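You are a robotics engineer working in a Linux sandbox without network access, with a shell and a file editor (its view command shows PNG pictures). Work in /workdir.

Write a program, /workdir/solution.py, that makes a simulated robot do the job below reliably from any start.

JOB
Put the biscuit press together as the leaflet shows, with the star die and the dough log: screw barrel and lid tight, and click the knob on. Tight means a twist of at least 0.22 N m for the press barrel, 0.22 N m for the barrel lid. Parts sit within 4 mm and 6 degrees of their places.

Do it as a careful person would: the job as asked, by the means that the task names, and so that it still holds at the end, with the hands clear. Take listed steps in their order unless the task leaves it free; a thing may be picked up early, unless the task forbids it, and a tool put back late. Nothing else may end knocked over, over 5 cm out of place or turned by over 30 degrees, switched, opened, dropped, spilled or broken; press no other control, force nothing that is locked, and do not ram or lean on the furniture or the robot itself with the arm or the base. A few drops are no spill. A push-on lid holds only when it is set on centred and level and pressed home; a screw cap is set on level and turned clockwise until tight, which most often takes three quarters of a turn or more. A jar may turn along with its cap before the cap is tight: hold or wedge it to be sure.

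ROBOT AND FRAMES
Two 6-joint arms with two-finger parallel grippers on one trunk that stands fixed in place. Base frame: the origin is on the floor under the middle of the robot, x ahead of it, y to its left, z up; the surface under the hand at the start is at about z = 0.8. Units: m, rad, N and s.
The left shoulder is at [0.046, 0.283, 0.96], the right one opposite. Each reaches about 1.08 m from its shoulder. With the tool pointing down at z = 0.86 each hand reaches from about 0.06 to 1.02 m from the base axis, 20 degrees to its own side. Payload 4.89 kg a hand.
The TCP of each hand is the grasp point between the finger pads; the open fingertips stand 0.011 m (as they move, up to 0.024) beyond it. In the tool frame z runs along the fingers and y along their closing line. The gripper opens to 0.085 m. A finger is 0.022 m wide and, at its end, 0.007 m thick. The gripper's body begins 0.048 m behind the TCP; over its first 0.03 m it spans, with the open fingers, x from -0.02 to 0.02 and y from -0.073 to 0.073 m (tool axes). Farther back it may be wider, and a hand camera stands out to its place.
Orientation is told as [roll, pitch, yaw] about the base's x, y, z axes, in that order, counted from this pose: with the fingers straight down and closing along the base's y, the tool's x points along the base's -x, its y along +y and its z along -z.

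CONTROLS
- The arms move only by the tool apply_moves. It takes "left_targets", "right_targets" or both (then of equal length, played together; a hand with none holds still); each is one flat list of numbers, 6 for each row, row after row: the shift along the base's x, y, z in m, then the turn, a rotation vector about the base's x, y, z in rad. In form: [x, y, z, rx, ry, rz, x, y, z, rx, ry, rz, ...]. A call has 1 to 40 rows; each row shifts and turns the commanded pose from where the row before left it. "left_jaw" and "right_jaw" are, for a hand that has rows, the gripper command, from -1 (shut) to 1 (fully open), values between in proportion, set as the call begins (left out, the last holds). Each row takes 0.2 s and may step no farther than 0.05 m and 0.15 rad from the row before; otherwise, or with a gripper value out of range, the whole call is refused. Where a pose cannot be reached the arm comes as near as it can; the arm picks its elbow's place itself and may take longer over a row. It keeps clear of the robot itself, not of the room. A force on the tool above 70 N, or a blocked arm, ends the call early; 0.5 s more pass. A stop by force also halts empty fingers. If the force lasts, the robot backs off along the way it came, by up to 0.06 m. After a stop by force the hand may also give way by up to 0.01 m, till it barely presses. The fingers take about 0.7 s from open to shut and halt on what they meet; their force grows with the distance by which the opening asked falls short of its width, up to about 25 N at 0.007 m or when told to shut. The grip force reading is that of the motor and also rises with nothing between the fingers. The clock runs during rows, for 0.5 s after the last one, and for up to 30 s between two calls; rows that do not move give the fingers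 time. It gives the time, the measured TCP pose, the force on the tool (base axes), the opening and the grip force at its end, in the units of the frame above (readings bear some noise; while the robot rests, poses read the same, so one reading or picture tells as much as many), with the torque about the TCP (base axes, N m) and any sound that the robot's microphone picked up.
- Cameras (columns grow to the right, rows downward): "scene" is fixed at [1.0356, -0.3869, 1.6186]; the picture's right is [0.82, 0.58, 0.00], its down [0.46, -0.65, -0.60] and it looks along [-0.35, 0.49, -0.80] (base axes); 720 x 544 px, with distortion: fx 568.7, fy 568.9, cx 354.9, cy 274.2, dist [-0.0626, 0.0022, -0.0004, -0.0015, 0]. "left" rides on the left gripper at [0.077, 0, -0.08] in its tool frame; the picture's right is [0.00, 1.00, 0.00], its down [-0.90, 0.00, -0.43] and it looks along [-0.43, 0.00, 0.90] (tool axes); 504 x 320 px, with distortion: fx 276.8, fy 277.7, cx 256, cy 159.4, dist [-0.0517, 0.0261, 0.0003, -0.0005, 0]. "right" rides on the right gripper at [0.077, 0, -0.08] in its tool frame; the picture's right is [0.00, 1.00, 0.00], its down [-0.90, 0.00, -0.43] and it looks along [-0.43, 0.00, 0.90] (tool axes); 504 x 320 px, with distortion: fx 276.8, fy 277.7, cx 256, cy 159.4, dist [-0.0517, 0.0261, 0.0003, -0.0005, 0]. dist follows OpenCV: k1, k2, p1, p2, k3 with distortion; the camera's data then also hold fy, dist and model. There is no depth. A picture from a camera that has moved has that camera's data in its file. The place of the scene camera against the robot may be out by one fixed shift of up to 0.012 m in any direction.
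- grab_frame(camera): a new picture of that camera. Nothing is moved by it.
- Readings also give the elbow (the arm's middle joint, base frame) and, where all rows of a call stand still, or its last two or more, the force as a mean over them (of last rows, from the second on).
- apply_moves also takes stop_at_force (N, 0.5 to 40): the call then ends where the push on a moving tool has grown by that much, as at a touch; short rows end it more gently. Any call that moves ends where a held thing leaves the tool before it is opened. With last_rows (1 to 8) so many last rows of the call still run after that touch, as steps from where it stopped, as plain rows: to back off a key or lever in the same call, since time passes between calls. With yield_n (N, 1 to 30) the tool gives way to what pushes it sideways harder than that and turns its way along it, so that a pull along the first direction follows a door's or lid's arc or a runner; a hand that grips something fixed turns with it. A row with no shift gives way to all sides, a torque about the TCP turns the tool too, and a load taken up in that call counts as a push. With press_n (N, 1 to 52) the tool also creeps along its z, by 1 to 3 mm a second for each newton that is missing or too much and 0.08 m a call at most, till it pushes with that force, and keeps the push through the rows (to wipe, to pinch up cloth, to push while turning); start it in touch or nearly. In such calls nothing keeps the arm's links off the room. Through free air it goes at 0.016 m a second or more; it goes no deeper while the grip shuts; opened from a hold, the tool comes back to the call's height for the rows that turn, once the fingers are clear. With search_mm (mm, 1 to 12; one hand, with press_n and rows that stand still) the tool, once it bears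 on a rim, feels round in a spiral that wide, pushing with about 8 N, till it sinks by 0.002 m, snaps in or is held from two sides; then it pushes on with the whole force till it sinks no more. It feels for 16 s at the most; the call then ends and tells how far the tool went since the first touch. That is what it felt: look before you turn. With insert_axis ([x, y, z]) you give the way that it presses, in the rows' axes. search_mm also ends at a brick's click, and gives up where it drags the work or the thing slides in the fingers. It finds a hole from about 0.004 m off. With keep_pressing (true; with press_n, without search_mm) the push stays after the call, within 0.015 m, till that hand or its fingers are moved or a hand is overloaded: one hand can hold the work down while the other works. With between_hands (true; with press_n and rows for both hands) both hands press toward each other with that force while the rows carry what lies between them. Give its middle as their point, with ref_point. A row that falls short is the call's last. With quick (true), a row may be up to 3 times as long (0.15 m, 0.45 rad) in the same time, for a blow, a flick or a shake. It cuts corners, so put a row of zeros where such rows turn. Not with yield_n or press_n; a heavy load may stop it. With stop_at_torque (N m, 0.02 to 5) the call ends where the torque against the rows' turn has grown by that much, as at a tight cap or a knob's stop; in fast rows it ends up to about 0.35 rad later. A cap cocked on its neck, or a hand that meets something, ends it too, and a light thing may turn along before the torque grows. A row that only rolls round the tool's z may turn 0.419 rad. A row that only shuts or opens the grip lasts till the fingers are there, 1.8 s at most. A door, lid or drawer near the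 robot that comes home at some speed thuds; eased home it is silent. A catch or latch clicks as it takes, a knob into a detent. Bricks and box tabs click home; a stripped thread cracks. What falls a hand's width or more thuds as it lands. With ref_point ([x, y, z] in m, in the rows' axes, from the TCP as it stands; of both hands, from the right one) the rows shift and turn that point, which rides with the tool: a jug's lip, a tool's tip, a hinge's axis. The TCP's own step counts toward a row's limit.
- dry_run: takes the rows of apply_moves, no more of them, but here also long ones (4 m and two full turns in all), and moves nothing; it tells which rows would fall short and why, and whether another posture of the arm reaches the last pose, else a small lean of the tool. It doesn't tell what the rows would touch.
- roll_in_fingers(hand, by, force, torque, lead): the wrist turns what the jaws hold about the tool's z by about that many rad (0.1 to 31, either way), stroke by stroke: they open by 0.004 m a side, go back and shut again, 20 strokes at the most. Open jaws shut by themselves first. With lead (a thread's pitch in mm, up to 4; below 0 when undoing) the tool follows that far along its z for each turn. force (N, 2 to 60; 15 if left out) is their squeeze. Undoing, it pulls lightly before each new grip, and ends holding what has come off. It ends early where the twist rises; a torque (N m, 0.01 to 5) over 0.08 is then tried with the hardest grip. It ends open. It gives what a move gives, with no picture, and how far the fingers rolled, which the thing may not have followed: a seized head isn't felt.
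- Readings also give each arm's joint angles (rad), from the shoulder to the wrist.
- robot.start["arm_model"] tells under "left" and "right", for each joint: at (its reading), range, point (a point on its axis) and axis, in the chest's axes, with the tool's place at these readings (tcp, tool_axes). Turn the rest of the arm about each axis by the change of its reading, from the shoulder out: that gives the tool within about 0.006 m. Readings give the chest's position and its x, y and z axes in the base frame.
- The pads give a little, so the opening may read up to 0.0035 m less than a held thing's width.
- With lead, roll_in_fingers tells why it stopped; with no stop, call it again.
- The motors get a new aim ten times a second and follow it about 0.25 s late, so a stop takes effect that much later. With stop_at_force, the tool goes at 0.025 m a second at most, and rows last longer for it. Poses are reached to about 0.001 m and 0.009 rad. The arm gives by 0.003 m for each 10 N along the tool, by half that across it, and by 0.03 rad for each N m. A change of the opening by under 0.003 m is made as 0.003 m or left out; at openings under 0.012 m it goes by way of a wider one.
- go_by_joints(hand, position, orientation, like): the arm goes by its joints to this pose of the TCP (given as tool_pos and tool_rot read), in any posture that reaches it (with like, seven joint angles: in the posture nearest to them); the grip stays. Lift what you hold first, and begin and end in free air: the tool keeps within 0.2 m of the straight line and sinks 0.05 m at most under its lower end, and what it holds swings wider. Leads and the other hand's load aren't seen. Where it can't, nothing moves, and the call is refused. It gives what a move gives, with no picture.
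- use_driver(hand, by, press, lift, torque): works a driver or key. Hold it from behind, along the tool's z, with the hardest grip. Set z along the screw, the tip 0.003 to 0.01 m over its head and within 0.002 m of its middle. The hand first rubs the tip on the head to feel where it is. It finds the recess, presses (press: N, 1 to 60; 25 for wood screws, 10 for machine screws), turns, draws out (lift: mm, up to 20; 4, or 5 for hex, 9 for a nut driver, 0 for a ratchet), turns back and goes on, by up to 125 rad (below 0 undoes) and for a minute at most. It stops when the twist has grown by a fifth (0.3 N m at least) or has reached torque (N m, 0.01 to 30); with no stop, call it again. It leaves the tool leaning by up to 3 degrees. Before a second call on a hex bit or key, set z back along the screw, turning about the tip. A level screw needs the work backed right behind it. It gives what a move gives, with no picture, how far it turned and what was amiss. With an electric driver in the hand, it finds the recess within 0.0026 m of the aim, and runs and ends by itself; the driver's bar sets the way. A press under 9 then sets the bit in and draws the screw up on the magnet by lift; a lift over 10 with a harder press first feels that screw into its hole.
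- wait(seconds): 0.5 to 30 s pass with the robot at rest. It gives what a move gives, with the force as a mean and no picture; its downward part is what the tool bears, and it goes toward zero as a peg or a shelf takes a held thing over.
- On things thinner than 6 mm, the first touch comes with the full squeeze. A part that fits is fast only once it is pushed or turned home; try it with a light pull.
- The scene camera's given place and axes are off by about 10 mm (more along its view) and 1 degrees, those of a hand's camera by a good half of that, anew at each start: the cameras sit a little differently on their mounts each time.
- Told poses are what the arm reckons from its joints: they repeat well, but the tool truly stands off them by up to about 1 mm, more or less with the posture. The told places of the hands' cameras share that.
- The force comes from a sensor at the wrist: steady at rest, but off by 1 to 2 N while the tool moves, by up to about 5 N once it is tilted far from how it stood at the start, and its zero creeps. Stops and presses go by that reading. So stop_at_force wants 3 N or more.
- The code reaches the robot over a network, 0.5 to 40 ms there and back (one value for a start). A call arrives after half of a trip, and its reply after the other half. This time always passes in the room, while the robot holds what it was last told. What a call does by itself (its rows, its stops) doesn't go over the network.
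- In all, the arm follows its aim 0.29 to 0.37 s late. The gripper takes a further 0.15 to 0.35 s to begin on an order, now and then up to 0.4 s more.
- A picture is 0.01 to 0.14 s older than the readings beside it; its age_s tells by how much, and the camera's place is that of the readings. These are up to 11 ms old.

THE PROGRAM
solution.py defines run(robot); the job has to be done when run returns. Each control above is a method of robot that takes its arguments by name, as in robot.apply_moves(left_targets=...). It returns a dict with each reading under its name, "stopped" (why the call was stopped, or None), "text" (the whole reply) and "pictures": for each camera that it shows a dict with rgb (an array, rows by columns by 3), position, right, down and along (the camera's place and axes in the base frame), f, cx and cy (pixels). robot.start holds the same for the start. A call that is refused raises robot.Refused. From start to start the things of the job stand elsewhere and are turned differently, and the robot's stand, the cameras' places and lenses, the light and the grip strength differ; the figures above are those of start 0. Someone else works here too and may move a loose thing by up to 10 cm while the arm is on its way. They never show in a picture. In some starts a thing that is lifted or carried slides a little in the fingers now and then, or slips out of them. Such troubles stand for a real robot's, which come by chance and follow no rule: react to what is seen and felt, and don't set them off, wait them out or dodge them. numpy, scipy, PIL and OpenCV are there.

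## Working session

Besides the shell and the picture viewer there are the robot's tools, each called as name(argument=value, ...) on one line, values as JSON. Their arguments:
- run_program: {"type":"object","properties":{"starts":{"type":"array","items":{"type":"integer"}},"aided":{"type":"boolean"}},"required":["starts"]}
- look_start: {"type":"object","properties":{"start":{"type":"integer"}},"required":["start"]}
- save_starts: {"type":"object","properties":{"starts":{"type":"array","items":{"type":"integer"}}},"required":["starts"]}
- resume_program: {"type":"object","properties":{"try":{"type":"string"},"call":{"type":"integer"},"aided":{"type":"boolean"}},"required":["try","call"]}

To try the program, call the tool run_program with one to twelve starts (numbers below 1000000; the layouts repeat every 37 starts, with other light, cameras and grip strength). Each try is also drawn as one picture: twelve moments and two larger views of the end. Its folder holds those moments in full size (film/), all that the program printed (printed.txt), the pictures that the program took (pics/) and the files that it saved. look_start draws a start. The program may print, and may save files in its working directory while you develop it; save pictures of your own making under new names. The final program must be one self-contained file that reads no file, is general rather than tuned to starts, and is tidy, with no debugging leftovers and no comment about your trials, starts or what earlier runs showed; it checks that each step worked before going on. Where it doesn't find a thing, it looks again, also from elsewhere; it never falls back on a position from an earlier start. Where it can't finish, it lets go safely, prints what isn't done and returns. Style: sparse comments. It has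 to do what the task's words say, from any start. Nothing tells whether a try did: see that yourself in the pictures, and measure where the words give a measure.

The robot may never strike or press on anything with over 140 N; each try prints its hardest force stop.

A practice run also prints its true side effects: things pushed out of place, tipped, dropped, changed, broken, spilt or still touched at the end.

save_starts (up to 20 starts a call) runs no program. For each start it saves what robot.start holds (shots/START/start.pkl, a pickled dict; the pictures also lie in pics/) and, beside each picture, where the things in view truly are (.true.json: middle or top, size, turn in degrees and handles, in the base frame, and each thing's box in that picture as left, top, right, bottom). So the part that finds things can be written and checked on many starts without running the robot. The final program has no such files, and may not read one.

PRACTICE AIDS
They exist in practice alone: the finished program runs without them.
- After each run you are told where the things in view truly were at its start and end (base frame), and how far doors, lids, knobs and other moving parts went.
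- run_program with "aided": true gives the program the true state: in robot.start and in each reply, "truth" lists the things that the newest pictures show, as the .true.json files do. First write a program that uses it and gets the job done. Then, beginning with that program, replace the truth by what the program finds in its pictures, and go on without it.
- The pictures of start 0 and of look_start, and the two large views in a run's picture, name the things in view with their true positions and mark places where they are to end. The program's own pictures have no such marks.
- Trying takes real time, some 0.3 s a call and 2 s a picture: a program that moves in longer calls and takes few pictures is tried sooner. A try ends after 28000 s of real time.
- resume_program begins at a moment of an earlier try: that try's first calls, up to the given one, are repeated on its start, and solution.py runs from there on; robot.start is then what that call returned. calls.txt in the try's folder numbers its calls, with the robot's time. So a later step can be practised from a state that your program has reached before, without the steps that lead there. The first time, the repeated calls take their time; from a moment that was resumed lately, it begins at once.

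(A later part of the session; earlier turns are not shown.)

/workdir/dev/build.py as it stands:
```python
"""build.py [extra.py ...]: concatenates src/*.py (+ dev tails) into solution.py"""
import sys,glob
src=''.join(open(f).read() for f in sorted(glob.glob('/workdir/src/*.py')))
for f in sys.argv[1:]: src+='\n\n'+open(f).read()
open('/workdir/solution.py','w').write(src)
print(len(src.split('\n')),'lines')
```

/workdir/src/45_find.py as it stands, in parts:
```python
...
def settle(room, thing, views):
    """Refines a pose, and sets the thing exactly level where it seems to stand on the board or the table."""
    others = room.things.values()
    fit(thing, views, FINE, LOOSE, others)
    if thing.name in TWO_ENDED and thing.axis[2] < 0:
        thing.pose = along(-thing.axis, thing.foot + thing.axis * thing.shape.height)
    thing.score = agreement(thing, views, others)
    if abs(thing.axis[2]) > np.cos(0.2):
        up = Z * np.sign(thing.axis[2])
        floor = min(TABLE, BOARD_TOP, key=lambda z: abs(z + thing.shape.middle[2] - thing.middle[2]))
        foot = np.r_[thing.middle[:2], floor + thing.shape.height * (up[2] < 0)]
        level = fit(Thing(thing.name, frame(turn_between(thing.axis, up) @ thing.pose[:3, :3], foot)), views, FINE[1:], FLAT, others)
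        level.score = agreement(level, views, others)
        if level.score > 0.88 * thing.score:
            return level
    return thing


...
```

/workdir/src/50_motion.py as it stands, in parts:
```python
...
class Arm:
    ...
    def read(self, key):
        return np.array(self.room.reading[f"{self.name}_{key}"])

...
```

```bash
cd /workdir
cat > dev/lg.sh <<'E'
#!/bin/bash
grep -Ev '^ *[0-9]+\.[0-9] +\.[0-9]' /workdir/runs/$1*/log.txt | cut -c1-190
E
chmod +x dev/lg.sh; dev/lg.sh 015 | tail -n +14 | sed 's/ ttilt[0-9]*//; s/mid\[[^]]*\] //' | head -150
```

```text
          log tilt0.0 sc0.76 ERR[-0.4 -0.2 0.4] yaw89.8 cpu20.2
  92.8  > assemble die
  92.8   > locate die
 122.4   < locate die tilt0.0 sc0.49 ERR[-0.7 0.4 -0.4] cpu0.9
 129.0   < plan_move cost3.43 right tilt0 open62 lean0 hold[0.0 0.0 26.3] cpu22.2
 129.0   > pick die
 158.5      = pick die tilt0.0 sc0.49 ERR[-0.7 1.5 0.9] agree0.76
 162.7      = pick die tilt0.0 sc0.49 ERR[-0.9 1.4 1.5] agree0.58
 166.7    < check_load die tilt2.4 sc0.00 ERR[-0.0 1.2 1.1] hold[-0.7 1.1 27.3] lean2.6 sc0.79 cpu0.0
 166.7   < pick  cpu0.3
 166.7   > insert 
 169.2    < check_load die tilt0.2 sc0.00 ERR[-0.2 2.1 -1.0] hold[-0.7 1.4 27.4] lean2.4 sc0.71 cpu0.0
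 171.1    < check_load die tilt0.4 sc0.00 ERR[-0.6 1.4 -0.2] hold[-0.8 1.5 27.4] lean2.3 sc0.53 cpu0.0
 171.1      = insert stand tilt0.3 sc0.00 ERR[-0.9 1.6 1.5] agree0.39
 178.9    < check_load die tilt0.6 sc0.00 ERR[0.0 1.3 0.1] hold[-0.4 1.5 27.1] lean2.8 sc0.61 cpu0.1
 178.9    > let_go die tilt0.6 sc0.00 ERR[0.0 1.3 0.1] rel[-0.3 0.5 72.1]
 181.8   > stands_on_press die
 202.7      = stands_on_press die tilt1.1 sc0.00 ERR[-0.2 0.6 1.2] agree0.56
 202.7      = stands_on_press die tilt1.1 sc0.00 ERR[-0.1 0.6 1.2] agree0.56
 202.7      = stands_on_press die tilt1.1 sc0.00 ERR[-0.1 0.6 1.5] agree0.56
 202.7   < stands_on_press True None | stand tilt0.3 sc0.32 ERR[0.0 0.4 0.8] yaw89.8 cpu1.0
 202.7  > assemble barrel
 202.7   > locate barrel
 215.7   < locate barrel tilt0.3 sc0.43 ERR[0.4 0.3 1.5] cpu1.2
 221.0   < plan_move cost1.45 right tilt0 open65 lean0 hold[0.0 0.0 86.8] cpu2.7
 221.0   > pick barrel
 233.1      = pick barrel tilt0.3 sc0.43 ERR[-1.0 1.5 1.1] agree0.49
 237.5      = pick barrel tilt0.3 sc0.43 ERR[-0.9 1.5 1.3] agree0.47
 242.0    < check_load barrel tilt0.5 sc0.00 ERR[-0.5 1.7 0.8] hold[1.2 1.6 87.5] lean-0.5 sc0.61 cpu0.1
 242.0   < pick  cpu0.4
 242.0   > insert 
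 244.9    < check_load barrel tilt0.3 sc0.00 ERR[-0.6 1.9 0.8] hold[0.8 1.4 87.6] lean-0.6 sc0.58 cpu0.1
 246.8    < check_load barrel tilt0.3 sc0.00 ERR[-0.6 2.0 1.2] hold[1.1 1.3 87.5] lean-0.6 sc0.53 cpu0.1
 246.8      = insert stand tilt0.3 sc0.00 ERR[-1.1 1.6 1.0] agree0.45
 255.3    < check_load barrel tilt0.2 sc0.00 ERR[-0.4 1.4 1.1] hold[1.1 0.9 87.6] lean-0.8 sc0.60 cpu0.1
 255.3    > let_go barrel tilt0.2 sc0.00 ERR[-0.4 1.4 1.1] rel[-0.4 0.9 68.0]
 258.8   > stands_on_press barrel
 279.2      = stands_on_press barrel tilt0.3 sc0.00 ERR[0.2 0.4 1.3] agree0.53
 279.2      = stands_on_press barrel tilt0.3 sc0.00 ERR[0.2 0.4 1.3] agree0.53
 279.2      = stands_on_press barrel tilt0.3 sc0.00 ERR[0.2 0.4 1.3] agree0.53
 279.2   < stands_on_press True None | stand tilt0.3 sc0.32 ERR[0.1 0.2 0.8] yaw89.7 cpu1.4
 279.2   > screw 
 287.7      = align barrel tilt0.0 sc0.00 ERR[0.6 0.6 1.0] agree0.52
 287.7      = align stand tilt0.3 sc0.00 ERR[0.8 0.6 0.8] agree0.42
 287.7    < align [0.6 0.3 0.0] cpu0.3
 375.4    > stands_on_press barrel
 390.3       = stands_on_press barrel tilt0.3 sc0.00 ERR[-0.0 0.3 1.1] agree0.52
 390.3       = stands_on_press barrel tilt0.3 sc0.00 ERR[-0.1 0.3 1.1] agree0.52
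 390.3       = stands_on_press barrel tilt0.3 sc0.00 ERR[-0.1 0.3 1.1] agree0.52
 390.3    < stands_on_press True None | stand tilt0.3 sc0.32 ERR[-0.1 0.5 0.8] yaw87.9 cpu1.3
 390.3  > assemble log
 390.3   > locate log
 411.8   < locate log tilt0.0 sc0.45 ERR[-0.7 -0.4 0.4] cpu0.8
 418.3   < plan_move cost2.03 right tilt0 open55 lean0 hold[0.0 0.0 57.3] cpu3.3
 418.3   > pick log
 429.6      = pick log tilt0.0 sc0.45 ERR[-0.9 1.3 2.1] agree0.73
 433.8      = pick log tilt0.0 sc0.45 ERR[-1.0 1.3 2.4] agree0.63
 437.5    < check_load log tilt0.2 sc0.00 ERR[-0.7 -0.3 2.3] hold[0.6 -0.2 56.9] lean0.3 sc0.34 cpu0.0
 437.5   < pick  cpu0.2
 437.5   > insert 
 440.0    < check_load log tilt0.3 sc0.00 ERR[-0.2 -0.7 2.7] hold[0.3 -0.8 57.0] lean0.3 sc0.38 cpu0.0
 441.8    < check_load log tilt4.2 sc0.00 ERR[2.5 1.5 -0.3] hold[-1.3 0.3 61.0] lean-3.9 sc0.35 cpu0.0
 441.8      = insert barrel tilt0.0 sc0.00 ERR[-1.2 1.6 1.5] agree0.46
 453.1    < check_load log tilt9.2 sc0.00 ERR[8.1 6.1 -8.4] hold[-13.3 1.3 67.5] lean4.9 sc0.64 cpu0.0
 453.1    > let_go log tilt9.2 sc0.00 ERR[8.1 6.1 -8.4] rel[10.1 7.3 117.8]
 456.5   > stands_on_press log
 476.9      = stands_on_press log tilt2.1 sc0.00 ERR[-0.4 -0.1 1.4] agree0.36
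 476.9      = stands_on_press log tilt2.2 sc0.00 ERR[-0.4 -0.1 1.5] agree0.36
 476.9      = stands_on_press log tilt1.8 sc0.00 ERR[1.1 0.4 8.9] agree0.19
 476.9   < stands_on_press True None | stand tilt0.3 sc0.32 ERR[-0.1 0.5 0.8] yaw87.9 cpu1.3
 476.9  > assemble piston
 476.9   > locate piston
 490.1   < locate piston tilt0.1 sc0.51 ERR[0.3 0.3 0.5] cpu1.0
 495.8   < plan_move cost1.31 left tilt0 open26 lean0 hold[0.0 0.0 68.0] cpu1.6
 495.8   > pick piston
 504.8      = pick piston tilt0.1 sc0.51 ERR[0.0 0.8 0.6] agree0.60
 509.3      = pick piston tilt0.1 sc0.51 ERR[0.0 0.7 1.0] agree0.49
 513.2    < check_load piston tilt0.1 sc0.00 ERR[0.7 0.8 0.5] hold[-0.5 0.6 66.9] lean0.0 sc0.79 cpu0.0
 513.2   < pick  cpu0.3
 513.2   > insert 
 515.9    < check_load piston tilt0.1 sc0.00 ERR[0.3 0.9 1.3] hold[-0.5 0.5 67.0] lean0.2 sc0.81 cpu0.0
 517.8    < check_load piston tilt0.1 sc0.00 ERR[0.8 0.7 1.2] hold[-0.6 0.3 67.0] lean0.2 sc0.73 cpu0.1
 517.8      = insert barrel tilt0.0 sc0.00 ERR[-0.1 0.8 1.6] agree0.66
 525.2    < check_load piston tilt0.2 sc0.00 ERR[0.6 0.7 0.5] hold[-0.6 0.6 66.9] lean0.2 sc0.71 cpu0.1
 535.9    < check_load piston tilt3.2 sc0.00 ERR[3.7 -1.1 -3.6] hold[-2.4 0.5 71.5] lean-2.8 sc0.46 cpu0.1
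 535.9    > let_go piston tilt3.2 sc0.00 ERR[3.7 -1.1 -3.6] rel[2.1 -1.0 132.1]
 539.3   > stands_on_press piston
 554.1      = stands_on_press piston tilt0.2 sc0.00 ERR[-0.2 0.5 -0.6] agree0.40
 554.1      = stands_on_press piston tilt0.2 sc0.00 ERR[-0.2 0.5 -0.6] agree0.40
 554.1      = stands_on_press piston tilt1.1 sc0.00 ERR[-0.1 0.5 6.4] agree0.23
 554.1   < stands_on_press True None | stand tilt0.3 sc0.32 ERR[-0.1 0.4 0.8] yaw88.0 cpu1.1
 554.1  > assemble lid
 554.1   > locate lid
 567.7   < locate lid tilt0.6 sc0.41 ERR[0.3 0.1 1.3] cpu0.9
 573.4   < plan_move cost3.08 right tilt1 open74 lean0 hold[0.0 0.0 27.0] cpu24.2
 573.4   > pick lid
 607.3      = pick lid tilt0.6 sc0.41 ERR[-1.2 1.2 1.0] agree0.55
 611.4      = pick lid tilt0.6 sc0.41 ERR[-1.2 1.2 1.4] agree0.39
 615.6    < check_load lid tilt1.0 sc0.00 ERR[-1.4 2.1 1.7] hold[-0.8 1.1 27.1] lean0.1 sc0.45 cpu0.1
 615.6   < pick  cpu0.4
 615.6   > insert 
 618.6    < check_load lid tilt0.5 sc0.00 ERR[0.4 1.7 0.8] hold[-0.4 1.4 27.4] lean0.5 sc0.59 cpu0.0
 621.0    < check_load lid tilt0.6 sc0.00 ERR[0.2 2.0 0.6] hold[-0.8 1.5 27.7] lean0.6 sc0.55 cpu0.1
 621.0      = insert piston tilt0.0 sc0.00 ERR[-1.2 1.7 0.4] agree0.22
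 621.0      = insert barrel tilt0.0 sc0.00 ERR[-1.2 1.7 1.2] agree0.64
 634.1    < check_load lid tilt0.8 sc0.00 ERR[-0.3 1.8 0.9] hold[-0.5 1.3 27.6] lean-0.3 sc0.46 cpu0.1
 634.1    > let_go lid tilt0.8 sc0.00 ERR[-0.3 1.8 0.9] rel[-0.2 1.3 144.9]
 638.3   > stands_on_press lid
 658.1      = stands_on_press lid tilt0.6 sc0.00 ERR[0.0 1.3 0.5] agree0.53
 658.1      = stands_on_press lid tilt0.6 sc0.00 ERR[0.0 1.3 0.5] agree0.53
 658.1      = stands_on_press lid tilt0.6 sc0.00 ERR[0.0 1.3 0.5] agree0.53
 658.1   < stands_on_press True None | stand tilt0.3 sc0.32 ERR[0.0 0.7 0.8] yaw88.1 cpu1.4
 658.1   > screw 
 665.4      = align lid tilt0.0 sc0.00 ERR[0.0 0.9 0.6] agree0.39
 665.4      = align stand tilt0.3 sc0.00 ERR[0.2 0.8 0.9] agree0.43
 665.4    < align [0.2 0.1 0.0] cpu0.2
 746.0    > stands_on_press lid
 760.9       = stands_on_press lid tilt0.7 sc0.00 ERR[-0.2 0.4 0.6] agree0.39
 760.9       = stands_on_press lid tilt1.5 sc0.00 ERR[-0.2 0.7 1.1] agree0.41
 760.9       = stands_on_press lid tilt1.5 sc0.00 ERR[-0.2 0.7 1.1] agree0.41
 760.9    < stands_on_press True None | stand tilt0.3 sc0.32 ERR[-0.3 0.3 0.8] yaw87.7 cpu1.5
 760.9  > assemble collar
 760.9   > locate collar
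 781.8   < locate collar tilt0.0 sc0.47 ERR[-0.8 -0.4 -0.2] cpu0.8
 788.2   < plan_move cost2.91 right tilt0 open40 lean0 hold[0.0 0.0 29.2] cpu13.2
 788.2   > pick collar
 809.4      = pick collar tilt0.0 sc0.47 ERR[-0.4 1.5 1.3] agree0.69
 813.6      = pick collar tilt0.0 sc0.47 ERR[-0.4 1.4 1.3] agree0.50
 816.9    < check_load collar tilt1.2 sc0.00 ERR[0.5 1.6 0.2] hold[-0.6 1.2 30.7] lean1.5 sc0.45 cpu0.0
 816.9   < pick  cpu0.3
 816.9   > insert 
 820.0    < check_load collar tilt0.1 sc0.00 ERR[0.5 2.3 -0.0] hold[-1.2 1.2 30.8] lean1.5 sc0.77 cpu0.0
 821.8    < check_load collar tilt0.1 sc0.00 ERR[0.4 1.9 0.2] hold[-1.3 1.4 30.8] lean1.5 sc0.73 cpu0.0
 821.8      = insert piston tilt0.0 sc0.00 ERR[-0.4 1.5 0.5] agree0.45
 821.8      = insert lid tilt0.0 sc0.00 ERR[-1.4 1.5 0.9] agree0.56
 833.9    < check_load collar tilt6.4 sc0.00 ERR[1.8 3.8 -2.6] hold[-2.7 1.5 34.2] lean-4.6 sc0.47 cpu0.1
 833.9    > let_go collar tilt6.4 sc0.00 ERR[1.8 3.8 -2.6] rel[0.4 1.9 155.2]
 837.5   > stands_on_press collar
 858.0      = stands_on_press collar tilt0.7 sc0.00 ERR[-0.2 1.1 0.6] agree0.55
 858.0      = stands_on_press collar tilt0.7 sc0.00 ERR[-0.2 1.1 0.7] agree0.56
 858.0      = stands_on_press collar tilt0.7 sc0.00 ERR[-0.2 1.1 0.7] agree0.56
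 858.0   < stands_on_press True None | stand tilt0.3 sc0.32 ERR[-0.1 0.6 0.8] yaw87.7 cpu1.6
 858.0  > assemble knob
 858.0   > locate knob
 877.5   < locate knob tilt0.0 sc0.48 ERR[-0.4 -0.1 0.6] cpu1.3
 885.1   < plan_move cost2.42 right tilt10 open54 lean-10 hold[3.5 0.0 37.1] cpu7.0
 885.1   > pick knob
 900.3      = pick knob tilt0.0 sc0.48 ERR[-1.0 0.7 1.8] agree0.71
 904.6      = pick knob tilt0.0 sc0.48 ERR[-0.6 0.6 2.6] agree0.53
 907.9    < check_load knob tilt0.4 sc0.00 ERR[-0.9 0.4 2.5] hold[3.6 -0.2 36.2] lean-9.9 sc0.77 cpu0.1
```

View /workdir/runs/015_start0/film.png

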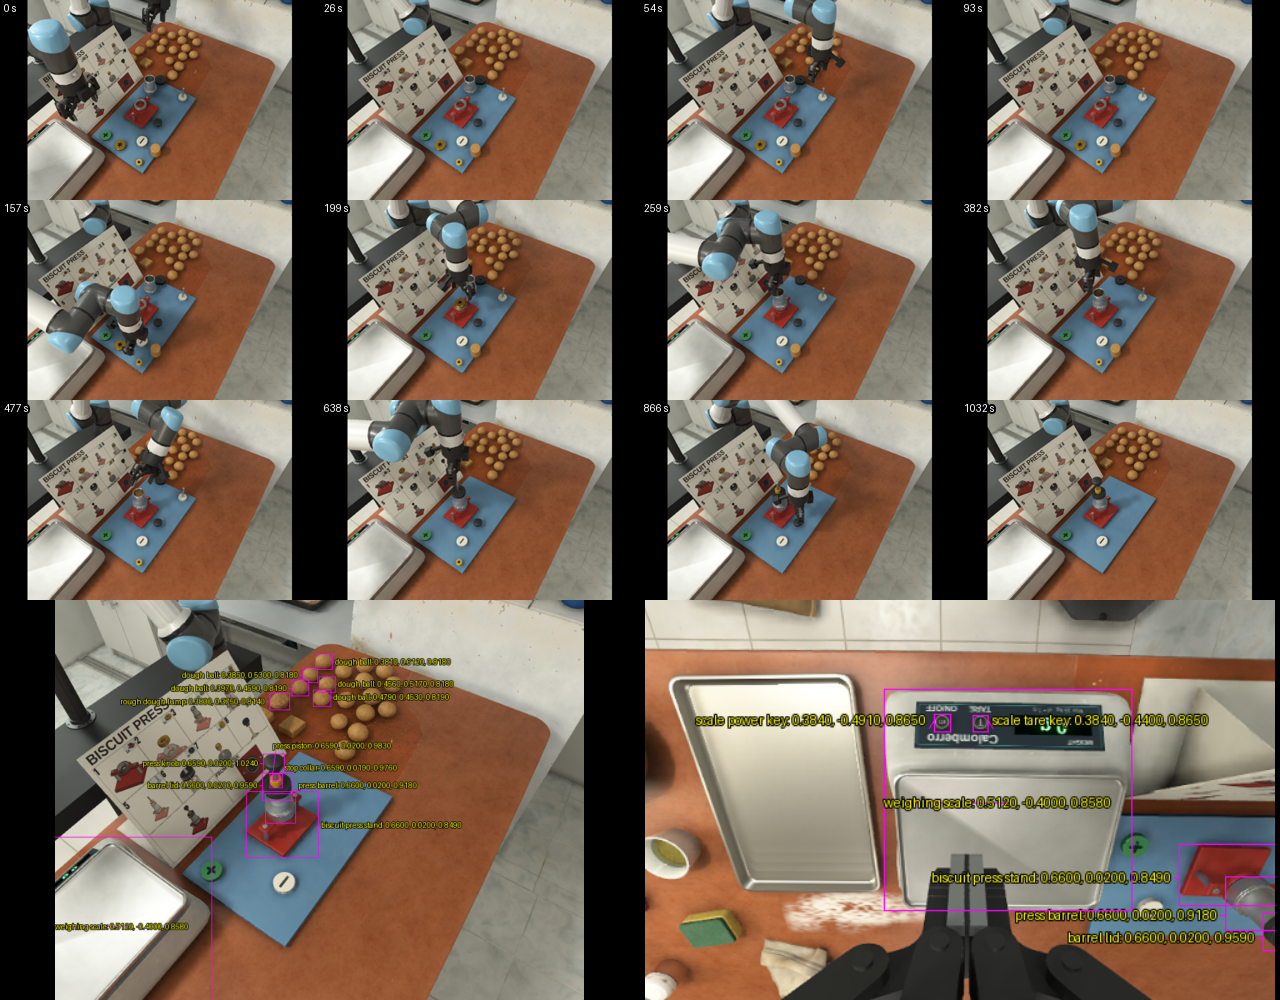

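```bash
cd /workdir; python3 - <<'E'
def sub(f,a,b,n=1):
    s=open(f).read(); assert a in s,(f,a); open(f,'w').write(s.replace(a,b) if n==0 else s.replace(a,b,n))
sub('src/45_find.py','''        if level.score > 0.88 * thing.score:''','''        if level.score > 0.88 * thing.score or thing.name == "stand":''')
E
cat > dev/sub.py <<'E'
def sub(f,a,b,n=1):
    import glob
    f=glob.glob('/workdir/src/%s*'%f)[0] if not f.endswith('.py') else f
    s=open(f).read(); assert a in s,(f,a); open(f,'w').write(s.replace(a,b) if n==0 else s.replace(a,b,n))
E
python3 dev/build.py dev/hooks.py; grep -E '^ *[0-9]+\.[0-9] +\.[0-9]' runs/015*/log.txt | tail -42 | cut -c1-170
```

```text
1661 lines
 931.8    .323 r 24  [360.2 -460.0 1240.2] F [0.7 -0.2 0.5] g 50.0 
 937.5    .324 l 24  [666.0 9.5 1095.6] F [-1.1 -1.6 0.6] g 85.2 
 937.5    .325 pic left
 942.6    .326 l 22  [661.9 33.5 1095.9] F [-0.7 -2.4 0.9] g 85.2 
 942.6    .327 pic left
 946.4    .328 l 15  [660.4 47.2 1090.9] F [-0.3 -0.6 -0.3] g 85.2 
 946.4    .329 pic left
 953.5    .330 l 26  [360.4 460.1 1240.0] F [0.0 -1.7 0.3] g 85.2 
 960.6    .331 l 30 {'left_jaw': -0.2} [697.7 85.3 1004.9] F [-1.7 1.1 -2.1] g 34.4 
 960.6     .332 pic left
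 963.1     .333 l 8 {'stop_at_force': 5} [678.4 53.7 995.2] F [-0.9 1.5 -2.4] g 34.4 
 965.1     .334 l 6 {'stop_at_force': 5} [666.3 31.7 992.5] F [-1.1 1.5 -2.2] g 34.4 
 968.5     .335 l 17 {'stop_at_force': 3} [666.6 31.4 980.9] F [-1.4 1.3 -0.8] g 34.4 ['stopped in row 14 (left hand): the force on the tool changed by as much as was ask
 969.6     .336 l 2  [666.6 31.4 997.6] F [-1.0 1.3 -3.0] g 34.4 
 970.7     .337 l 2  [665.9 32.4 997.6] F [-1.1 1.3 -3.0] g 34.4 
 972.4     .338 l 2 {'left_jaw': -1.0} [665.9 32.4 997.7] F [-0.9 1.6 -2.7] g 9.6 
 973.5     .339 l 2  [665.9 32.2 1000.4] F [1.6 1.9 -4.5] g 9.6 
 980.6     .340 r 25 {'right_jaw': -1.0} [659.0 20.6 1092.4] F [0.0 -0.2 0.5] g 0.0 
 982.3     .341 r 3 {'stop_at_force': 6} [660.5 20.2 1073.2] F [0.4 -0.2 0.8] g 0.0 
 983.5     .342 r 2 {'stop_at_force': 6} [659.9 20.7 1071.2] F [-0.1 0.0 0.0] g 0.0 
 985.9     .343 r 11 {'stop_at_force': 3} [660.0 20.7 1065.2] F [1.0 0.2 0.7] g 0.0 ['stopped in row 9 (right hand): the force on the tool changed by as much as was asked
 987.2     .344 r 3  [660.1 20.7 1064.8] F [0.8 -0.1 2.1] g 0.0 
 988.5     .345 r 3  [660.1 20.4 1064.4] F [0.7 -0.2 4.3] g 0.0 
 989.8     .346 r 3  [660.2 20.4 1063.9] F [0.4 -0.3 7.0] g 0.0 
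 991.1     .347 r 3  [660.2 20.5 1063.6] F [0.3 -0.4 8.4] g 0.0 
 992.5     .348 r 3  [660.3 20.5 1062.8] F [0.3 -0.4 12.0] g 0.0 
 993.8     .349 r 3  [660.4 20.5 1062.3] F [0.2 -0.8 14.2] g 0.0 
 995.1     .350 r 3  [660.1 20.3 1062.4] F [1.3 0.1 16.6] g 0.0 
 996.4     .351 r 3  [659.9 20.9 1061.9] F [0.9 -1.3 18.2] g 0.0 
 997.8     .352 r 3  [660.0 20.4 1060.9] F [0.0 -1.1 18.6] g 0.0 ['heard: snap']
 999.1     .353 r 3  [659.0 20.8 1088.3] F [0.6 0.5 -0.1] g 0.0 
1000.2    .354 l 2  [666.0 32.1 998.8] F [-1.3 1.2 -3.2] g 9.6 
1002.3    .355 l 2 {'left_jaw': 0.082} [666.0 32.1 998.8] F [-1.3 1.1 -2.6] g 45.6 
1004.6    .356 l 8  [697.4 86.2 1005.3] F [-1.5 1.1 -2.7] g 45.6 
1010.4    .357 r 25  [360.1 -460.2 1239.7] F [0.4 -0.1 0.5] g 0.0 
1016.4     .358 l 24  [646.9 20.8 1094.8] F [-1.1 -2.0 1.2] g 45.6 
1016.4     .359 pic left
1021.6     .360 l 22  [669.5 12.0 1095.6] F [-1.7 -1.9 1.4] g 45.6 
1021.6     .361 pic left
1025.8     .362 l 17  [659.0 18.6 1096.0] F [-1.6 -2.8 1.3] g 45.6 
1025.8     .363 pic left
1032.5  .364 l 24  [359.9 459.2 1240.0] F [-0.3 -1.3 0.8] g 45.6 
```

run_program(starts=[2,16,22,31], aided=true)

```text
start 2: the program ran to its end; ended at 675 s after 292 calls; force stops 0; side effects: none; picture: runs/016_start2/film.png
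truly, at the start (base frame, m): biscuit press stand middle [0.71, 0.12, 0.849], turned 90.0 degrees; star die middle [0.794, -0.106, 0.816], turned -107.0 degrees; chilled dough log middle [0.875, -0.078, 0.837], turned 71.0 degrees; press piston middle [0.74, 0.305, 0.849], turned 90.0 degrees; stop collar middle [0.869, -0.003, 0.82], turned 149.0 degrees; press barrel middle [0.647, 0.274, 0.842], turned -50.0 degrees; barrel lid middle [0.823, 0.32, 0.82], turned 65.0 degrees; press knob middle [0.854, 0.199, 0.826], turned 4.0 degrees; weighing scale middle [0.562, -0.3, 0.858], turned -90.0 degrees; flower die middle [0.655, -0.06, 0.818], turned 90.0 degrees; scale tare key middle [0.434, -0.34, 0.865], slid to -0.0 (shut 0.0, open 0.002); press leaflet middle [0.475, 0.11, 0.933], turned 90.0 degrees; scale power key middle [0.434, -0.391, 0.865], slid to -0.0 (shut 0.0, open 0.002); dough block middle [0.43, 0.392, 0.811]; dough block middle [0.525, 0.409, 0.811]; rough dough lump middle [0.43, 0.475, 0.814]
truly, at the end (base frame, m): biscuit press stand middle [0.71, 0.12, 0.849], turned 90.0 degrees; star die middle [0.506, -0.223, 0.92], turned -133.0 degrees; chilled dough log middle [0.875, -0.078, 0.837], turned 71.0 degrees; press piston middle [0.74, 0.305, 0.849], turned 90.0 degrees; stop collar middle [0.869, -0.003, 0.82], turned 149.0 degrees; press barrel middle [0.639, 0.266, 0.842], turned -120.0 degrees; barrel lid middle [0.823, 0.32, 0.82], turned 65.0 degrees; press knob middle [0.854, 0.199, 0.826], turned 4.0 degrees; scale power key middle [0.434, -0.391, 0.865], slid to -0.0 (shut 0.0, open 0.002); scale tare key middle [0.434, -0.34, 0.865], slid to -0.0 (shut 0.0, open 0.002); rough dough lump middle [0.43, 0.475, 0.814]; dough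 ball middle [0.447, 0.559, 0.819]
truly, parts that move: scale tare key slides from 0 (shut) to 2 (open) mm: -0 at the start, -0 to -0 on the way, -0 at the end; scale power key slides from 0 (shut) to 2 (open) mm: -0 at the start, -0 to -0 on the way, -0 at the end
Looking again: the die won't go in
Looking again: the right arm was stopped on its way: stopped in row 11 (right hand): the held thing left the tool; the commanded pose is now the measured one
Looking again: the die is not in the fingers
Looking again: the die is not to be seen
Looking again: the die is not to be seen
Not done: die, barrel, log, piston, lid, collar, knob

start 16: the program ran to its end; ended at 984 s after 331 calls; force stops 0; side effects: press was pushed out of place; picture: runs/016_start16/film.png
truly, at the start (base frame, m): biscuit press stand middle [0.835, -0.046, 0.849], turned -178.0 degrees; star die middle [0.695, -0.099, 0.818], turned -74.0 degrees; chilled dough log middle [0.807, -0.226, 0.837], turned -171.0 degrees; press piston middle [0.821, 0.188, 0.849], turned -147.0 degrees; stop collar middle [0.877, -0.236, 0.82], turned 155.0 degrees; press barrel middle [0.706, 0.145, 0.842], turned -135.0 degrees; barrel lid middle [0.832, 0.101, 0.82], turned -176.0 degrees; press knob middle [0.923, 0.086, 0.826], turned 66.0 degrees; dough block middle [0.574, 0.259, 0.811]; dough block middle [0.479, 0.242, 0.811]; press leaflet middle [0.525, -0.04, 0.933], turned 90.0 degrees; scale tare key middle [0.484, -0.49, 0.865], slid to -0.0 (shut 0.0, open 0.002); rough dough lump middle [0.48, 0.325, 0.814]; dough ball middle [0.678, 0.343, 0.817]; dough ball middle [0.753, 0.255, 0.82]; weighing scale middle [0.612, -0.45, 0.858], turned -90.0 degrees
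truly, at the end (base frame, m): biscuit press stand middle [0.835, -0.046, 0.849], turned -179.0 degrees; chilled dough log middle [0.835, -0.052, 0.978], turned 6.0 degrees; press piston middle [0.821, 0.188, 0.849], turned -147.0 degrees; stop collar middle [0.877, -0.236, 0.82], turned 155.0 degrees; press barrel middle [0.835, -0.046, 0.918], turned 109.0 degrees; barrel lid middle [0.832, 0.101, 0.82], turned -176.0 degrees; press knob middle [0.923, 0.086, 0.826], turned 66.0 degrees; scale tare key middle [0.484, -0.49, 0.865], slid to -0.0 (shut 0.0, open 0.002); scale power key middle [0.484, -0.541, 0.865], slid to -0.0 (shut 0.0, open 0.002); dough ball middle [0.497, 0.409, 0.819]
truly, parts that move: scale tare key slides from 0 (shut) to 2 (open) mm: -0 at the start, -0 to -0 on the way, -0 at the end; scale power key slides from 0 (shut) to 2 (open) mm: -0 at the start, -0 to -0 on the way, -0 at the end
Looking again: the log is not in the fingers
Looking again: the log is not to be seen
Looking again: the log is not to be seen
Looking again: the right arm was stopped on its way: stopped in row 3 (right hand): the held thing left the tool; the commanded pose is now the measured one
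Looking again: the log is not to be seen
Not done: log, piston, lid, collar, knob

start 22: the program ran to its end; ended at 1023 s after 367 calls; force stops 0; side effects: none; picture: runs/016_start22/film.png
truly, at the start (base frame, m): biscuit press stand middle [0.76, 0.02, 0.849], turned 90.0 degrees; star die middle [0.785, -0.16, 0.818], turned 90.0 degrees; chilled dough log middle [0.764, -0.09, 0.837], turned 177.0 degrees; press piston middle [0.695, 0.264, 0.842], turned 98.0 degrees; stop collar middle [0.908, -0.212, 0.814], turned 174.0 degrees; press barrel middle [0.872, 0.215, 0.841], turned 73.0 degrees; barrel lid middle [0.857, 0.301, 0.808], turned -152.0 degrees; press knob middle [0.972, 0.198, 0.814], turned 55.0 degrees; dough block middle [0.479, 0.292, 0.811]; weighing scale middle [0.612, -0.4, 0.858], turned -90.0 degrees; flower die middle [0.705, -0.16, 0.818], turned 90.0 degrees; dough block middle [0.575, 0.309, 0.811]; press leaflet middle [0.525, 0.01, 0.933], turned 90.0 degrees; rough dough lump middle [0.48, 0.375, 0.814]; scale tare key middle [0.484, -0.44, 0.865], slid to -0.0 (shut 0.0, open 0.002); dough ball middle [0.497, 0.459, 0.819]
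truly, at the end (base frame, m): biscuit press stand middle [0.76, 0.02, 0.849], turned 88.0 degrees; chilled dough log middle [0.768, 0.017, 0.976], turned -12.0 degrees; press piston middle [0.695, 0.264, 0.842], turned 99.0 degrees; stop collar middle [0.908, -0.212, 0.814], turned 173.0 degrees; press barrel middle [0.76, 0.02, 0.918], turned 88.0 degrees; barrel lid middle [0.857, 0.301, 0.808], turned -152.0 degrees; press knob middle [0.972, 0.198, 0.814], turned 55.0 degrees; scale tare key middle [0.484, -0.44, 0.865], slid to -0.0 (shut 0.0, open 0.002); scale power key middle [0.484, -0.491, 0.865], slid to -0.0 (shut 0.0, open 0.002); dough ball middle [0.497, 0.459, 0.819]; dough ball middle [0.485, 0.53, 0.818]
truly, parts that move: scale tare key slides from 0 (shut) to 2 (open) mm: -0 at the start, -0 to -0 on the way, -0 at the end; scale power key slides from 0 (shut) to 2 (open) mm: -0 at the start, -0 to -0 on the way, -0 at the end
Looking again: the log is not in the fingers
Looking again: the log is not in its place
Looking again: the log is not to be seen
Looking again: the log is not to be seen
Looking again: the log is not to be seen
Not done: log, piston, lid, collar, knob

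start 31: the program ran to its end; ended at 1267 s after 441 calls; force stops 0; side effects: none; picture: runs/016_start31/film.png
truly, at the start (base frame, m): biscuit press stand middle [0.71, -0.08, 0.849], turned 90.0 degrees; star die middle [0.735, -0.26, 0.818], turned 90.0 degrees; chilled dough log middle [0.826, -0.341, 0.819], turned -179.0 degrees; press piston middle [0.815, 0.194, 0.837], turned 142.0 degrees; stop collar middle [0.814, -0.115, 0.82], turned -134.0 degrees; press barrel middle [0.656, 0.123, 0.842], turned -22.0 degrees; barrel lid middle [0.767, 0.116, 0.82], turned -174.0 degrees; press knob middle [0.868, 0.086, 0.826], turned 0.0 degrees; press leaflet middle [0.475, -0.09, 0.933], turned 90.0 degrees; dough block middle [0.525, 0.209, 0.811]; dough block middle [0.429, 0.192, 0.811]; rough dough lump middle [0.43, 0.275, 0.814]; dough ball middle [0.628, 0.293, 0.817]; dough ball middle [0.529, 0.353, 0.819]; flower die middle [0.655, -0.26, 0.818], turned 90.0 degrees; dough ball middle [0.447, 0.359, 0.819]
truly, at the end (base frame, m): biscuit press stand middle [0.71, -0.08, 0.849], turned 85.0 degrees; chilled dough log middle [0.711, -0.081, 0.921], turned 164.0 degrees; press piston middle [0.815, 0.194, 0.837], turned 142.0 degrees; stop collar middle [0.814, -0.115, 0.82], turned -134.0 degrees; press barrel middle [0.71, -0.08, 0.918], turned 24.0 degrees; barrel lid middle [0.767, 0.116, 0.82], turned -174.0 degrees; press knob middle [0.868, 0.086, 0.826], turned 0.0 degrees; scale tare key middle [0.434, -0.54, 0.865], slid to -0.0 (shut 0.0, open 0.002); scale power key middle [0.434, -0.591, 0.865], slid to -0.0 (shut 0.0, open 0.002); dough ball middle [0.431, 0.512, 0.818]; dough ball middle [0.435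, 0.43, 0.818]; dough ball middle [0.447, 0.359, 0.819]; weighing scale middle [0.562, -0.5, 0.858], turned -90.0 degrees; dough ball middle [0.506, 0.417, 0.818]
truly, parts that move: scale tare key slides from 0 (shut) to 2 (open) mm: -0 at the start, -0 to -0 on the way, -0 at the end; scale power key slides from 0 (shut) to 2 (open) mm: -0 at the start, -0 to -0 on the way, -0 at the end
Looking again: the fingers missed the log
Looking again: the log is not in its place
Looking again: the log is not to be seen
Looking again: the log is not to be seen
Looking again: the log is not to be seen
Not done: log, piston, lid, collar, knob
```

```bash
cd /workdir; cat > dev/lg.sh <<'E'
#!/bin/bash
# lg.sh RUN [from to] : log without single calls; with a time range, with them
f=$(ls /workdir/runs/$1/log.txt)
if [ -n "$2" ]; then awk -v a=$2 -v b=$3 '$1+0>=a && $1+0<=b' $f; else grep -Ev '^ *[0-9]+\.[0-9] +\.[0-9]' $f; fi | sed -E "s/mid\[[^]]*\] //; s/ sc0.00//; s/ cpu0\.[0-9]//; s/'stop_at_force'/saf/; s/\(\w+ hand\): the force on the tool changed.*//; s/ +/ /g" | cut -c1-170
E
dev/lg.sh 016_start2 90 300 | head -120
```

```text
 99.2 .30 r 26 [797.0 -102.6 889.3] F [0.5 0.1 0.5] g 85.1 
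 99.2 .31 pic right
 104.2 .32 r 22 [792.3 -110.3 890.0] F [0.6 0.4 0.7] g 85.1 
 104.2 .33 pic right
 107.3 .34 r 12 [805.2 -136.0 881.0] F [2.1 -0.4 0.0] g 85.1 
 107.3 .35 pic right
 107.3 < locate die tilt29.2 sc0.52 ERR[-0.8 0.7 -1.8] ttilt28
 113.6 .36 r 26 [360.3 -460.0 1239.7] F [1.0 0.3 1.4] g 85.1 
 113.6 < plan_move cost4.00 right tilt29 open62 lean0 hold[0.0 0.0 24.5] cpu16.5
 113.6 > pick die
 135.9 .37 r 26 {'right_jaw': 0.459} [794.7 -39.1 885.5] F [2.9 -1.5 -0.4] g 62.3 
 135.9 .38 pic right
 137.3 .39 r 4 {'right_jaw': 0.459} [793.3 -114.9 880.2] F [1.6 -0.8 -0.2] g 62.3 
 137.3 .40 pic right
 137.3 = pick die tilt29.4 sc0.52 ERR[-1.0 0.3 -1.9] ttilt28 agree0.50
 138.3 .41 r 2 [792.3 -115.2 865.5] F [1.8 -0.3 -0.3] g 62.3 
 140.4 .42 r 5 {saf: 6} [793.1 -114.7 834.3] F [2.0 -0.7 0.4] g 62.3 
 141.4 .43 r 2 {saf: 6} [793.1 -114.7 832.3] F [2.2 -1.1 0.6] g 62.3 
 141.4 .44 pic right
 141.4 = pick die tilt29.6 sc0.52 ERR[-1.0 -0.1 -1.7] ttilt28 agree0.50
 143.6 .45 r 2 {'right_jaw': -1.0} [793.0 -114.9 832.5] F [3.6 -3.3 2.3] g 45.6 
 145.4 .46 r 6 [792.4 -114.2 879.3] F [2.2 -1.0 -2.7] g 45.6 
 145.4 .47 pic right
 145.4 < check_load die tilt29.2 ERR[-1.3 -0.5 -2.1] ttilt28 hold[0.4 0.8 24.4] lean0.1 sc0.57
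 145.4 < pick 
 145.4 > insert 
 149.5 .48 r 16 [742.7 136.8 935.3] F [0.1 -0.1 -0.5] g 45.6 
 149.5 .49 pic right
 149.5 < check_load die tilt0.3 ERR[-1.9 0.8 0.4] ttilt1 hold[0.6 0.3 24.6] lean0.1 sc0.55
 150.9 .50 r 4 [710.0 119.9 926.3] F [1.1 -0.3 -0.3] g 45.6 
 150.9 .51 pic right
 150.9 < check_load die tilt0.5 ERR[-2.0 1.0 0.2] ttilt2 hold[0.8 0.6 24.9] lean-0.2 sc0.54
 150.9 = insert stand tilt0.0 ERR[-1.5 0.9 0.1] ttilt0 agree0.36
 152.4 .52 r 2 {saf: 6} [709.7 121.3 916.8] F [0.7 -0.3 -0.6] g 45.6 
 153.4 .53 r 2 {saf: 6} [709.3 119.7 916.3] F [0.3 0.3 -0.7] g 45.6 
 154.4 .54 r 2 {saf: 6} [709.8 120.9 914.5] F [0.6 0.6 -0.7] g 45.6 
 156.0 .55 r 10 {saf: 3} [709.7 121.1 911.9] F [-0.2 -0.5 0.1] g 45.6 ['stopped in row 5 
 157.2 .56 r 3 [709.9 120.7 918.9] F [0.8 -0.2 -1.8] g 45.6 
 157.2 .57 pic right
 157.2 < check_load die tilt0.1 ERR[-2.1 1.1 -0.3] ttilt1 hold[0.8 0.9 24.8] lean-0.0 sc0.57
 158.2 .58 r 2 {saf: 6} [710.1 120.9 917.4] F [0.9 -0.1 -0.9] g 45.6 
 159.2 .59 r 2 {saf: 6} [711.1 120.5 916.2] F [-0.1 0.8 -0.1] g 45.6 
 160.2 .60 r 2 {saf: 6} [710.3 120.2 914.1] F [0.6 -0.2 -1.2] g 45.6 
 161.9 .61 r 10 {saf: 3} [710.0 120.7 912.3] F [-0.5 -0.1 0.2] g 45.6 ['stopped in row 6 
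 163.1 .62 r 3 [709.7 120.2 919.5] F [0.8 -0.7 -1.8] g 45.6 
 163.1 .63 pic right
 163.1 < check_load die tilt8.3 ERR[3.6 3.6 -0.1] ttilt2 hold[-5.0 0.8 28.3] lean-8.5 sc0.55
 164.4 .64 r 3 {saf: 6} [702.0 117.0 920.0] F [1.2 0.0 -1.3] g 45.6 
 165.4 .65 r 2 {saf: 6} [701.2 116.6 918.1] F [0.2 -0.6 -1.6] g 45.6 
 166.4 .66 r 2 {saf: 6} [701.5 116.7 917.1] F [0.0 0.3 -1.3] g 45.6 
 167.5 .67 r 10 {saf: 3} [701.4 116.8 916.6] F [-0.1 -0.2 0.5] g 45.6 ['stopped in row 3 
 168.7 .68 r 3 [701.7 116.6 923.5] F [0.3 -0.3 -1.2] g 45.6 
 168.7 .69 pic right
 168.7 < check_load die tilt0.1 ERR[4.5 3.3 -6.2] ttilt9 hold[-4.9 0.4 28.4] lean-8.4 sc0.59
 169.8 .70 r 2 {saf: 6} [700.5 117.4 919.8] F [0.3 -0.4 -1.5] g 45.6 
 170.8 .71 r 2 {saf: 6} [700.3 117.5 918.5] F [0.0 0.1 -1.7] g 45.6 
 171.8 .72 r 2 {saf: 6} [699.6 117.0 917.1] F [0.6 -0.4 -1.2] g 45.6 
 173.4 .73 r 10 {saf: 3} [700.5 116.5 915.9] F [0.7 -0.7 -1.1] g 45.2 ['stopped in row 5 
 174.6 .74 r 3 [700.5 116.1 923.7] F [1.1 -0.6 -1.4] g 45.2 
 174.6 .75 pic right
 174.6 < check_load die tilt0.3 ERR[4.0 4.1 -5.1] ttilt8 hold[-4.7 0.8 28.6] lean-8.8 sc0.58
 175.6 .76 r 2 {saf: 6} [699.6 115.8 919.8] F [1.1 -0.7 -1.1] g 45.2 
 176.6 .77 r 2 {saf: 6} [700.5 116.3 918.3] F [0.7 -1.0 -1.2] g 45.2 
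 177.6 .78 r 2 {saf: 6} [699.6 116.0 916.8] F [0.5 -1.2 -0.8] g 45.2 
 179.0 .79 r 10 {saf: 3} [699.6 116.1 915.8] F [1.4 -0.9 0.6] g 45.2 ['stopped in row 5 
 180.2 .80 r 3 [699.7 116.0 923.0] F [1.4 -1.0 -1.2] g 45.2 
 180.2 .81 pic right
 180.2 < check_load die tilt0.2 ERR[4.8 3.9 -5.9] ttilt8 hold[-5.0 0.5 28.7] lean-9.2 sc0.56
 181.3 .82 r 2 {saf: 6} [699.8 115.2 920.0] F [0.6 -0.5 -1.1] g 45.2 
 182.3 .83 r 2 {saf: 6} [699.9 115.1 918.9] F [0.2 -0.1 -1.6] g 45.2 
 183.3 .84 r 2 {saf: 6} [699.9 114.9 917.4] F [0.5 -0.7 -0.8] g 45.2 
 184.5 .85 r 10 {saf: 3} [700.0 115.2 915.9] F [0.9 -1.2 1.8] g 45.2 ['stopped in row 4 
 185.7 .86 r 3 [700.3 115.1 923.4] F [0.6 -0.8 -1.4] g 45.2 
 185.7 .87 pic right
 185.7 < check_load die tilt0.4 ERR[4.5 4.2 -5.5] ttilt9 hold[-4.9 0.4 28.9] lean-9.5 sc0.57
 186.8 .88 r 2 {saf: 6} [700.4 115.1 919.9] F [0.5 -0.9 -1.7] g 45.2 
 187.8 .89 r 2 {saf: 6} [700.5 115.0 918.5] F [0.8 -0.3 -0.8] g 45.2 
 188.7 .90 r 2 {saf: 6} [701.1 115.5 917.7] F [0.0 -0.1 -1.2] g 45.2 
 190.6 .91 r 11 {saf: 3} [701.3 115.6 916.2] F [0.1 0.5 0.3] g 45.2 ['stopped in row 7 
 191.8 .92 r 3 [701.3 115.5 922.9] F [0.5 0.0 -1.8] g 45.2 
 191.8 .93 pic right
 191.8 < check_load die tilt0.2 ERR[5.1 3.7 -6.0] ttilt9 hold[-5.5 0.4 28.9] lean-9.5 sc0.58
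 192.8 .94 r 2 {saf: 6} [701.4 115.7 920.1] F [0.3 -0.5 -1.1] g 45.2 
 193.8 .95 r 2 {saf: 6} [701.9 114.6 919.0] F [-0.1 -0.4 -0.8] g 45.2 
 194.8 .96 r 2 {saf: 6} [701.6 115.7 916.9] F [0.2 0.2 -1.6] g 45.2 
 196.1 .97 r 10 {saf: 3} [701.9 115.8 916.2] F [1.0 0.1 -0.3] g 45.2 ['stopped in row 4 
 197.3 .98 r 3 [701.7 115.7 922.8] F [0.1 -0.8 -1.9] g 45.2 
 197.3 .99 pic right
 197.3 < check_load die tilt0.3 ERR[4.5 3.8 -6.2] ttilt8 hold[-5.5 0.3 29.0] lean-9.7 sc0.56
 198.4 .100 r 2 {saf: 6} [701.8 117.0 920.9] F [0.9 -1.4 -1.4] g 45.2 
 199.4 .101 r 2 {saf: 6} [700.7 116.9 918.4] F [1.1 -0.4 -1.3] g 45.2 
 200.4 .102 r 2 {saf: 6} [701.4 117.1 917.5] F [0.7 -0.8 -0.8] g 45.2 
 202.2 .103 r 10 {saf: 3} [701.7 117.4 916.0] F [1.3 -0.3 0.4] g 45.2 ['stopped in row 7 
 203.4 .104 r 3 [701.3 117.3 922.9] F [0.0 -0.3 -2.2] g 45.2 
 203.4 .105 pic right
 203.4 < check_load die tilt0.3 ERR[5.2 4.0 -6.1] ttilt8 hold[-5.6 0.5 29.1] lean-9.9 sc0.61
 204.5 .106 r 2 {saf: 6} [700.6 116.9 920.3] F [0.7 -0.4 -1.7] g 45.2 
 205.5 .107 r 2 {saf: 6} [700.2 117.7 918.9] F [0.0 -0.7 -1.0] g 45.2 
 206.5 .108 r 2 {saf: 6} [699.7 116.5 917.3] F [0.7 0.5 -0.8] g 45.2 
 207.9 .109 r 10 {saf: 3} [699.5 116.8 915.6] F [-0.3 -1.4 0.4] g 45.2 ['stopped in row 5 
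 209.1 .110 r 3 [700.5 116.9 923.0] F [0.5 -0.9 -1.5] g 45.2 
 209.1 .111 pic right
 209.1 < check_load die tilt0.4 ERR[5.3 4.6 -6.0] ttilt8 hold[-5.6 0.7 29.2] lean-10.0 sc0.62
 210.2 .112 r 2 {saf: 6} [698.5 116.9 920.6] F [0.6 -0.6 -1.3] g 45.2 
 211.2 .113 r 2 {saf: 6} [699.1 117.4 919.0] F [0.8 -0.4 -0.8] g 45.2 
 212.1 .114 r 2 {saf: 6} [698.8 116.6 916.6] F [0.8 -0.3 -1.0] g 45.2 
 213.5 .115 r 9 {saf: 3} [699.0 116.7 915.7] F [0.6 -0.2 0.3] g 45.2 ['stopped in row 4 
 214.7 .116 r 3 [699.1 116.8 923.4] F [0.4 -0.7 -1.8] g 45.2 
 214.7 .117 pic right
 214.7 < check_load die tilt0.5 ERR[5.1 4.3 -5.7] ttilt8 hold[-5.6 0.6 29.2] lean-10.1 sc0.62
 215.7 .118 r 2 {saf: 6} [698.1 116.6 920.0] F [0.6 -0.2 -1.3] g 45.2 
 216.7 .119 r 2 {saf: 6} [697.7 116.7 918.4] F [1.1 0.2 -1.3] g 45.2 
 217.7 .120 r 2 {saf: 6} [697.7 116.8 918.0] F [0.9 -0.2 -0.2] g 45.2 
 219.4 .121 r 11 {saf: 3} [697.6 116.6 915.6] F [0.7 -0.4 0.6] g 45.2 ['stopped in row 6 
 220.6 .122 r 3 [697.7 116.3 922.5] F [0.1 -0.2 -2.0] g 45.2 
 220.6 .123 pic right
 220.6 < check_load die tilt0.4 ERR[4.8 4.8 -5.7] ttilt8 hold[-5.5 0.5 29.4] lean-10.4 sc0.60
 221.6 .124 r 2 {saf: 6} [697.5 114.9 920.5] F [0.6 -1.2 -0.8] g 45.2 
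 222.6 .125 r 2 {saf: 6} [697.5 114.9 918.9] F [0.2 -0.3 -1.5] g 45.2 
 223.6 .126 r 2 {saf: 6} [697.4 116.1 917.4] F [-0.2 -0.8 -1.3] g 45.2 
```

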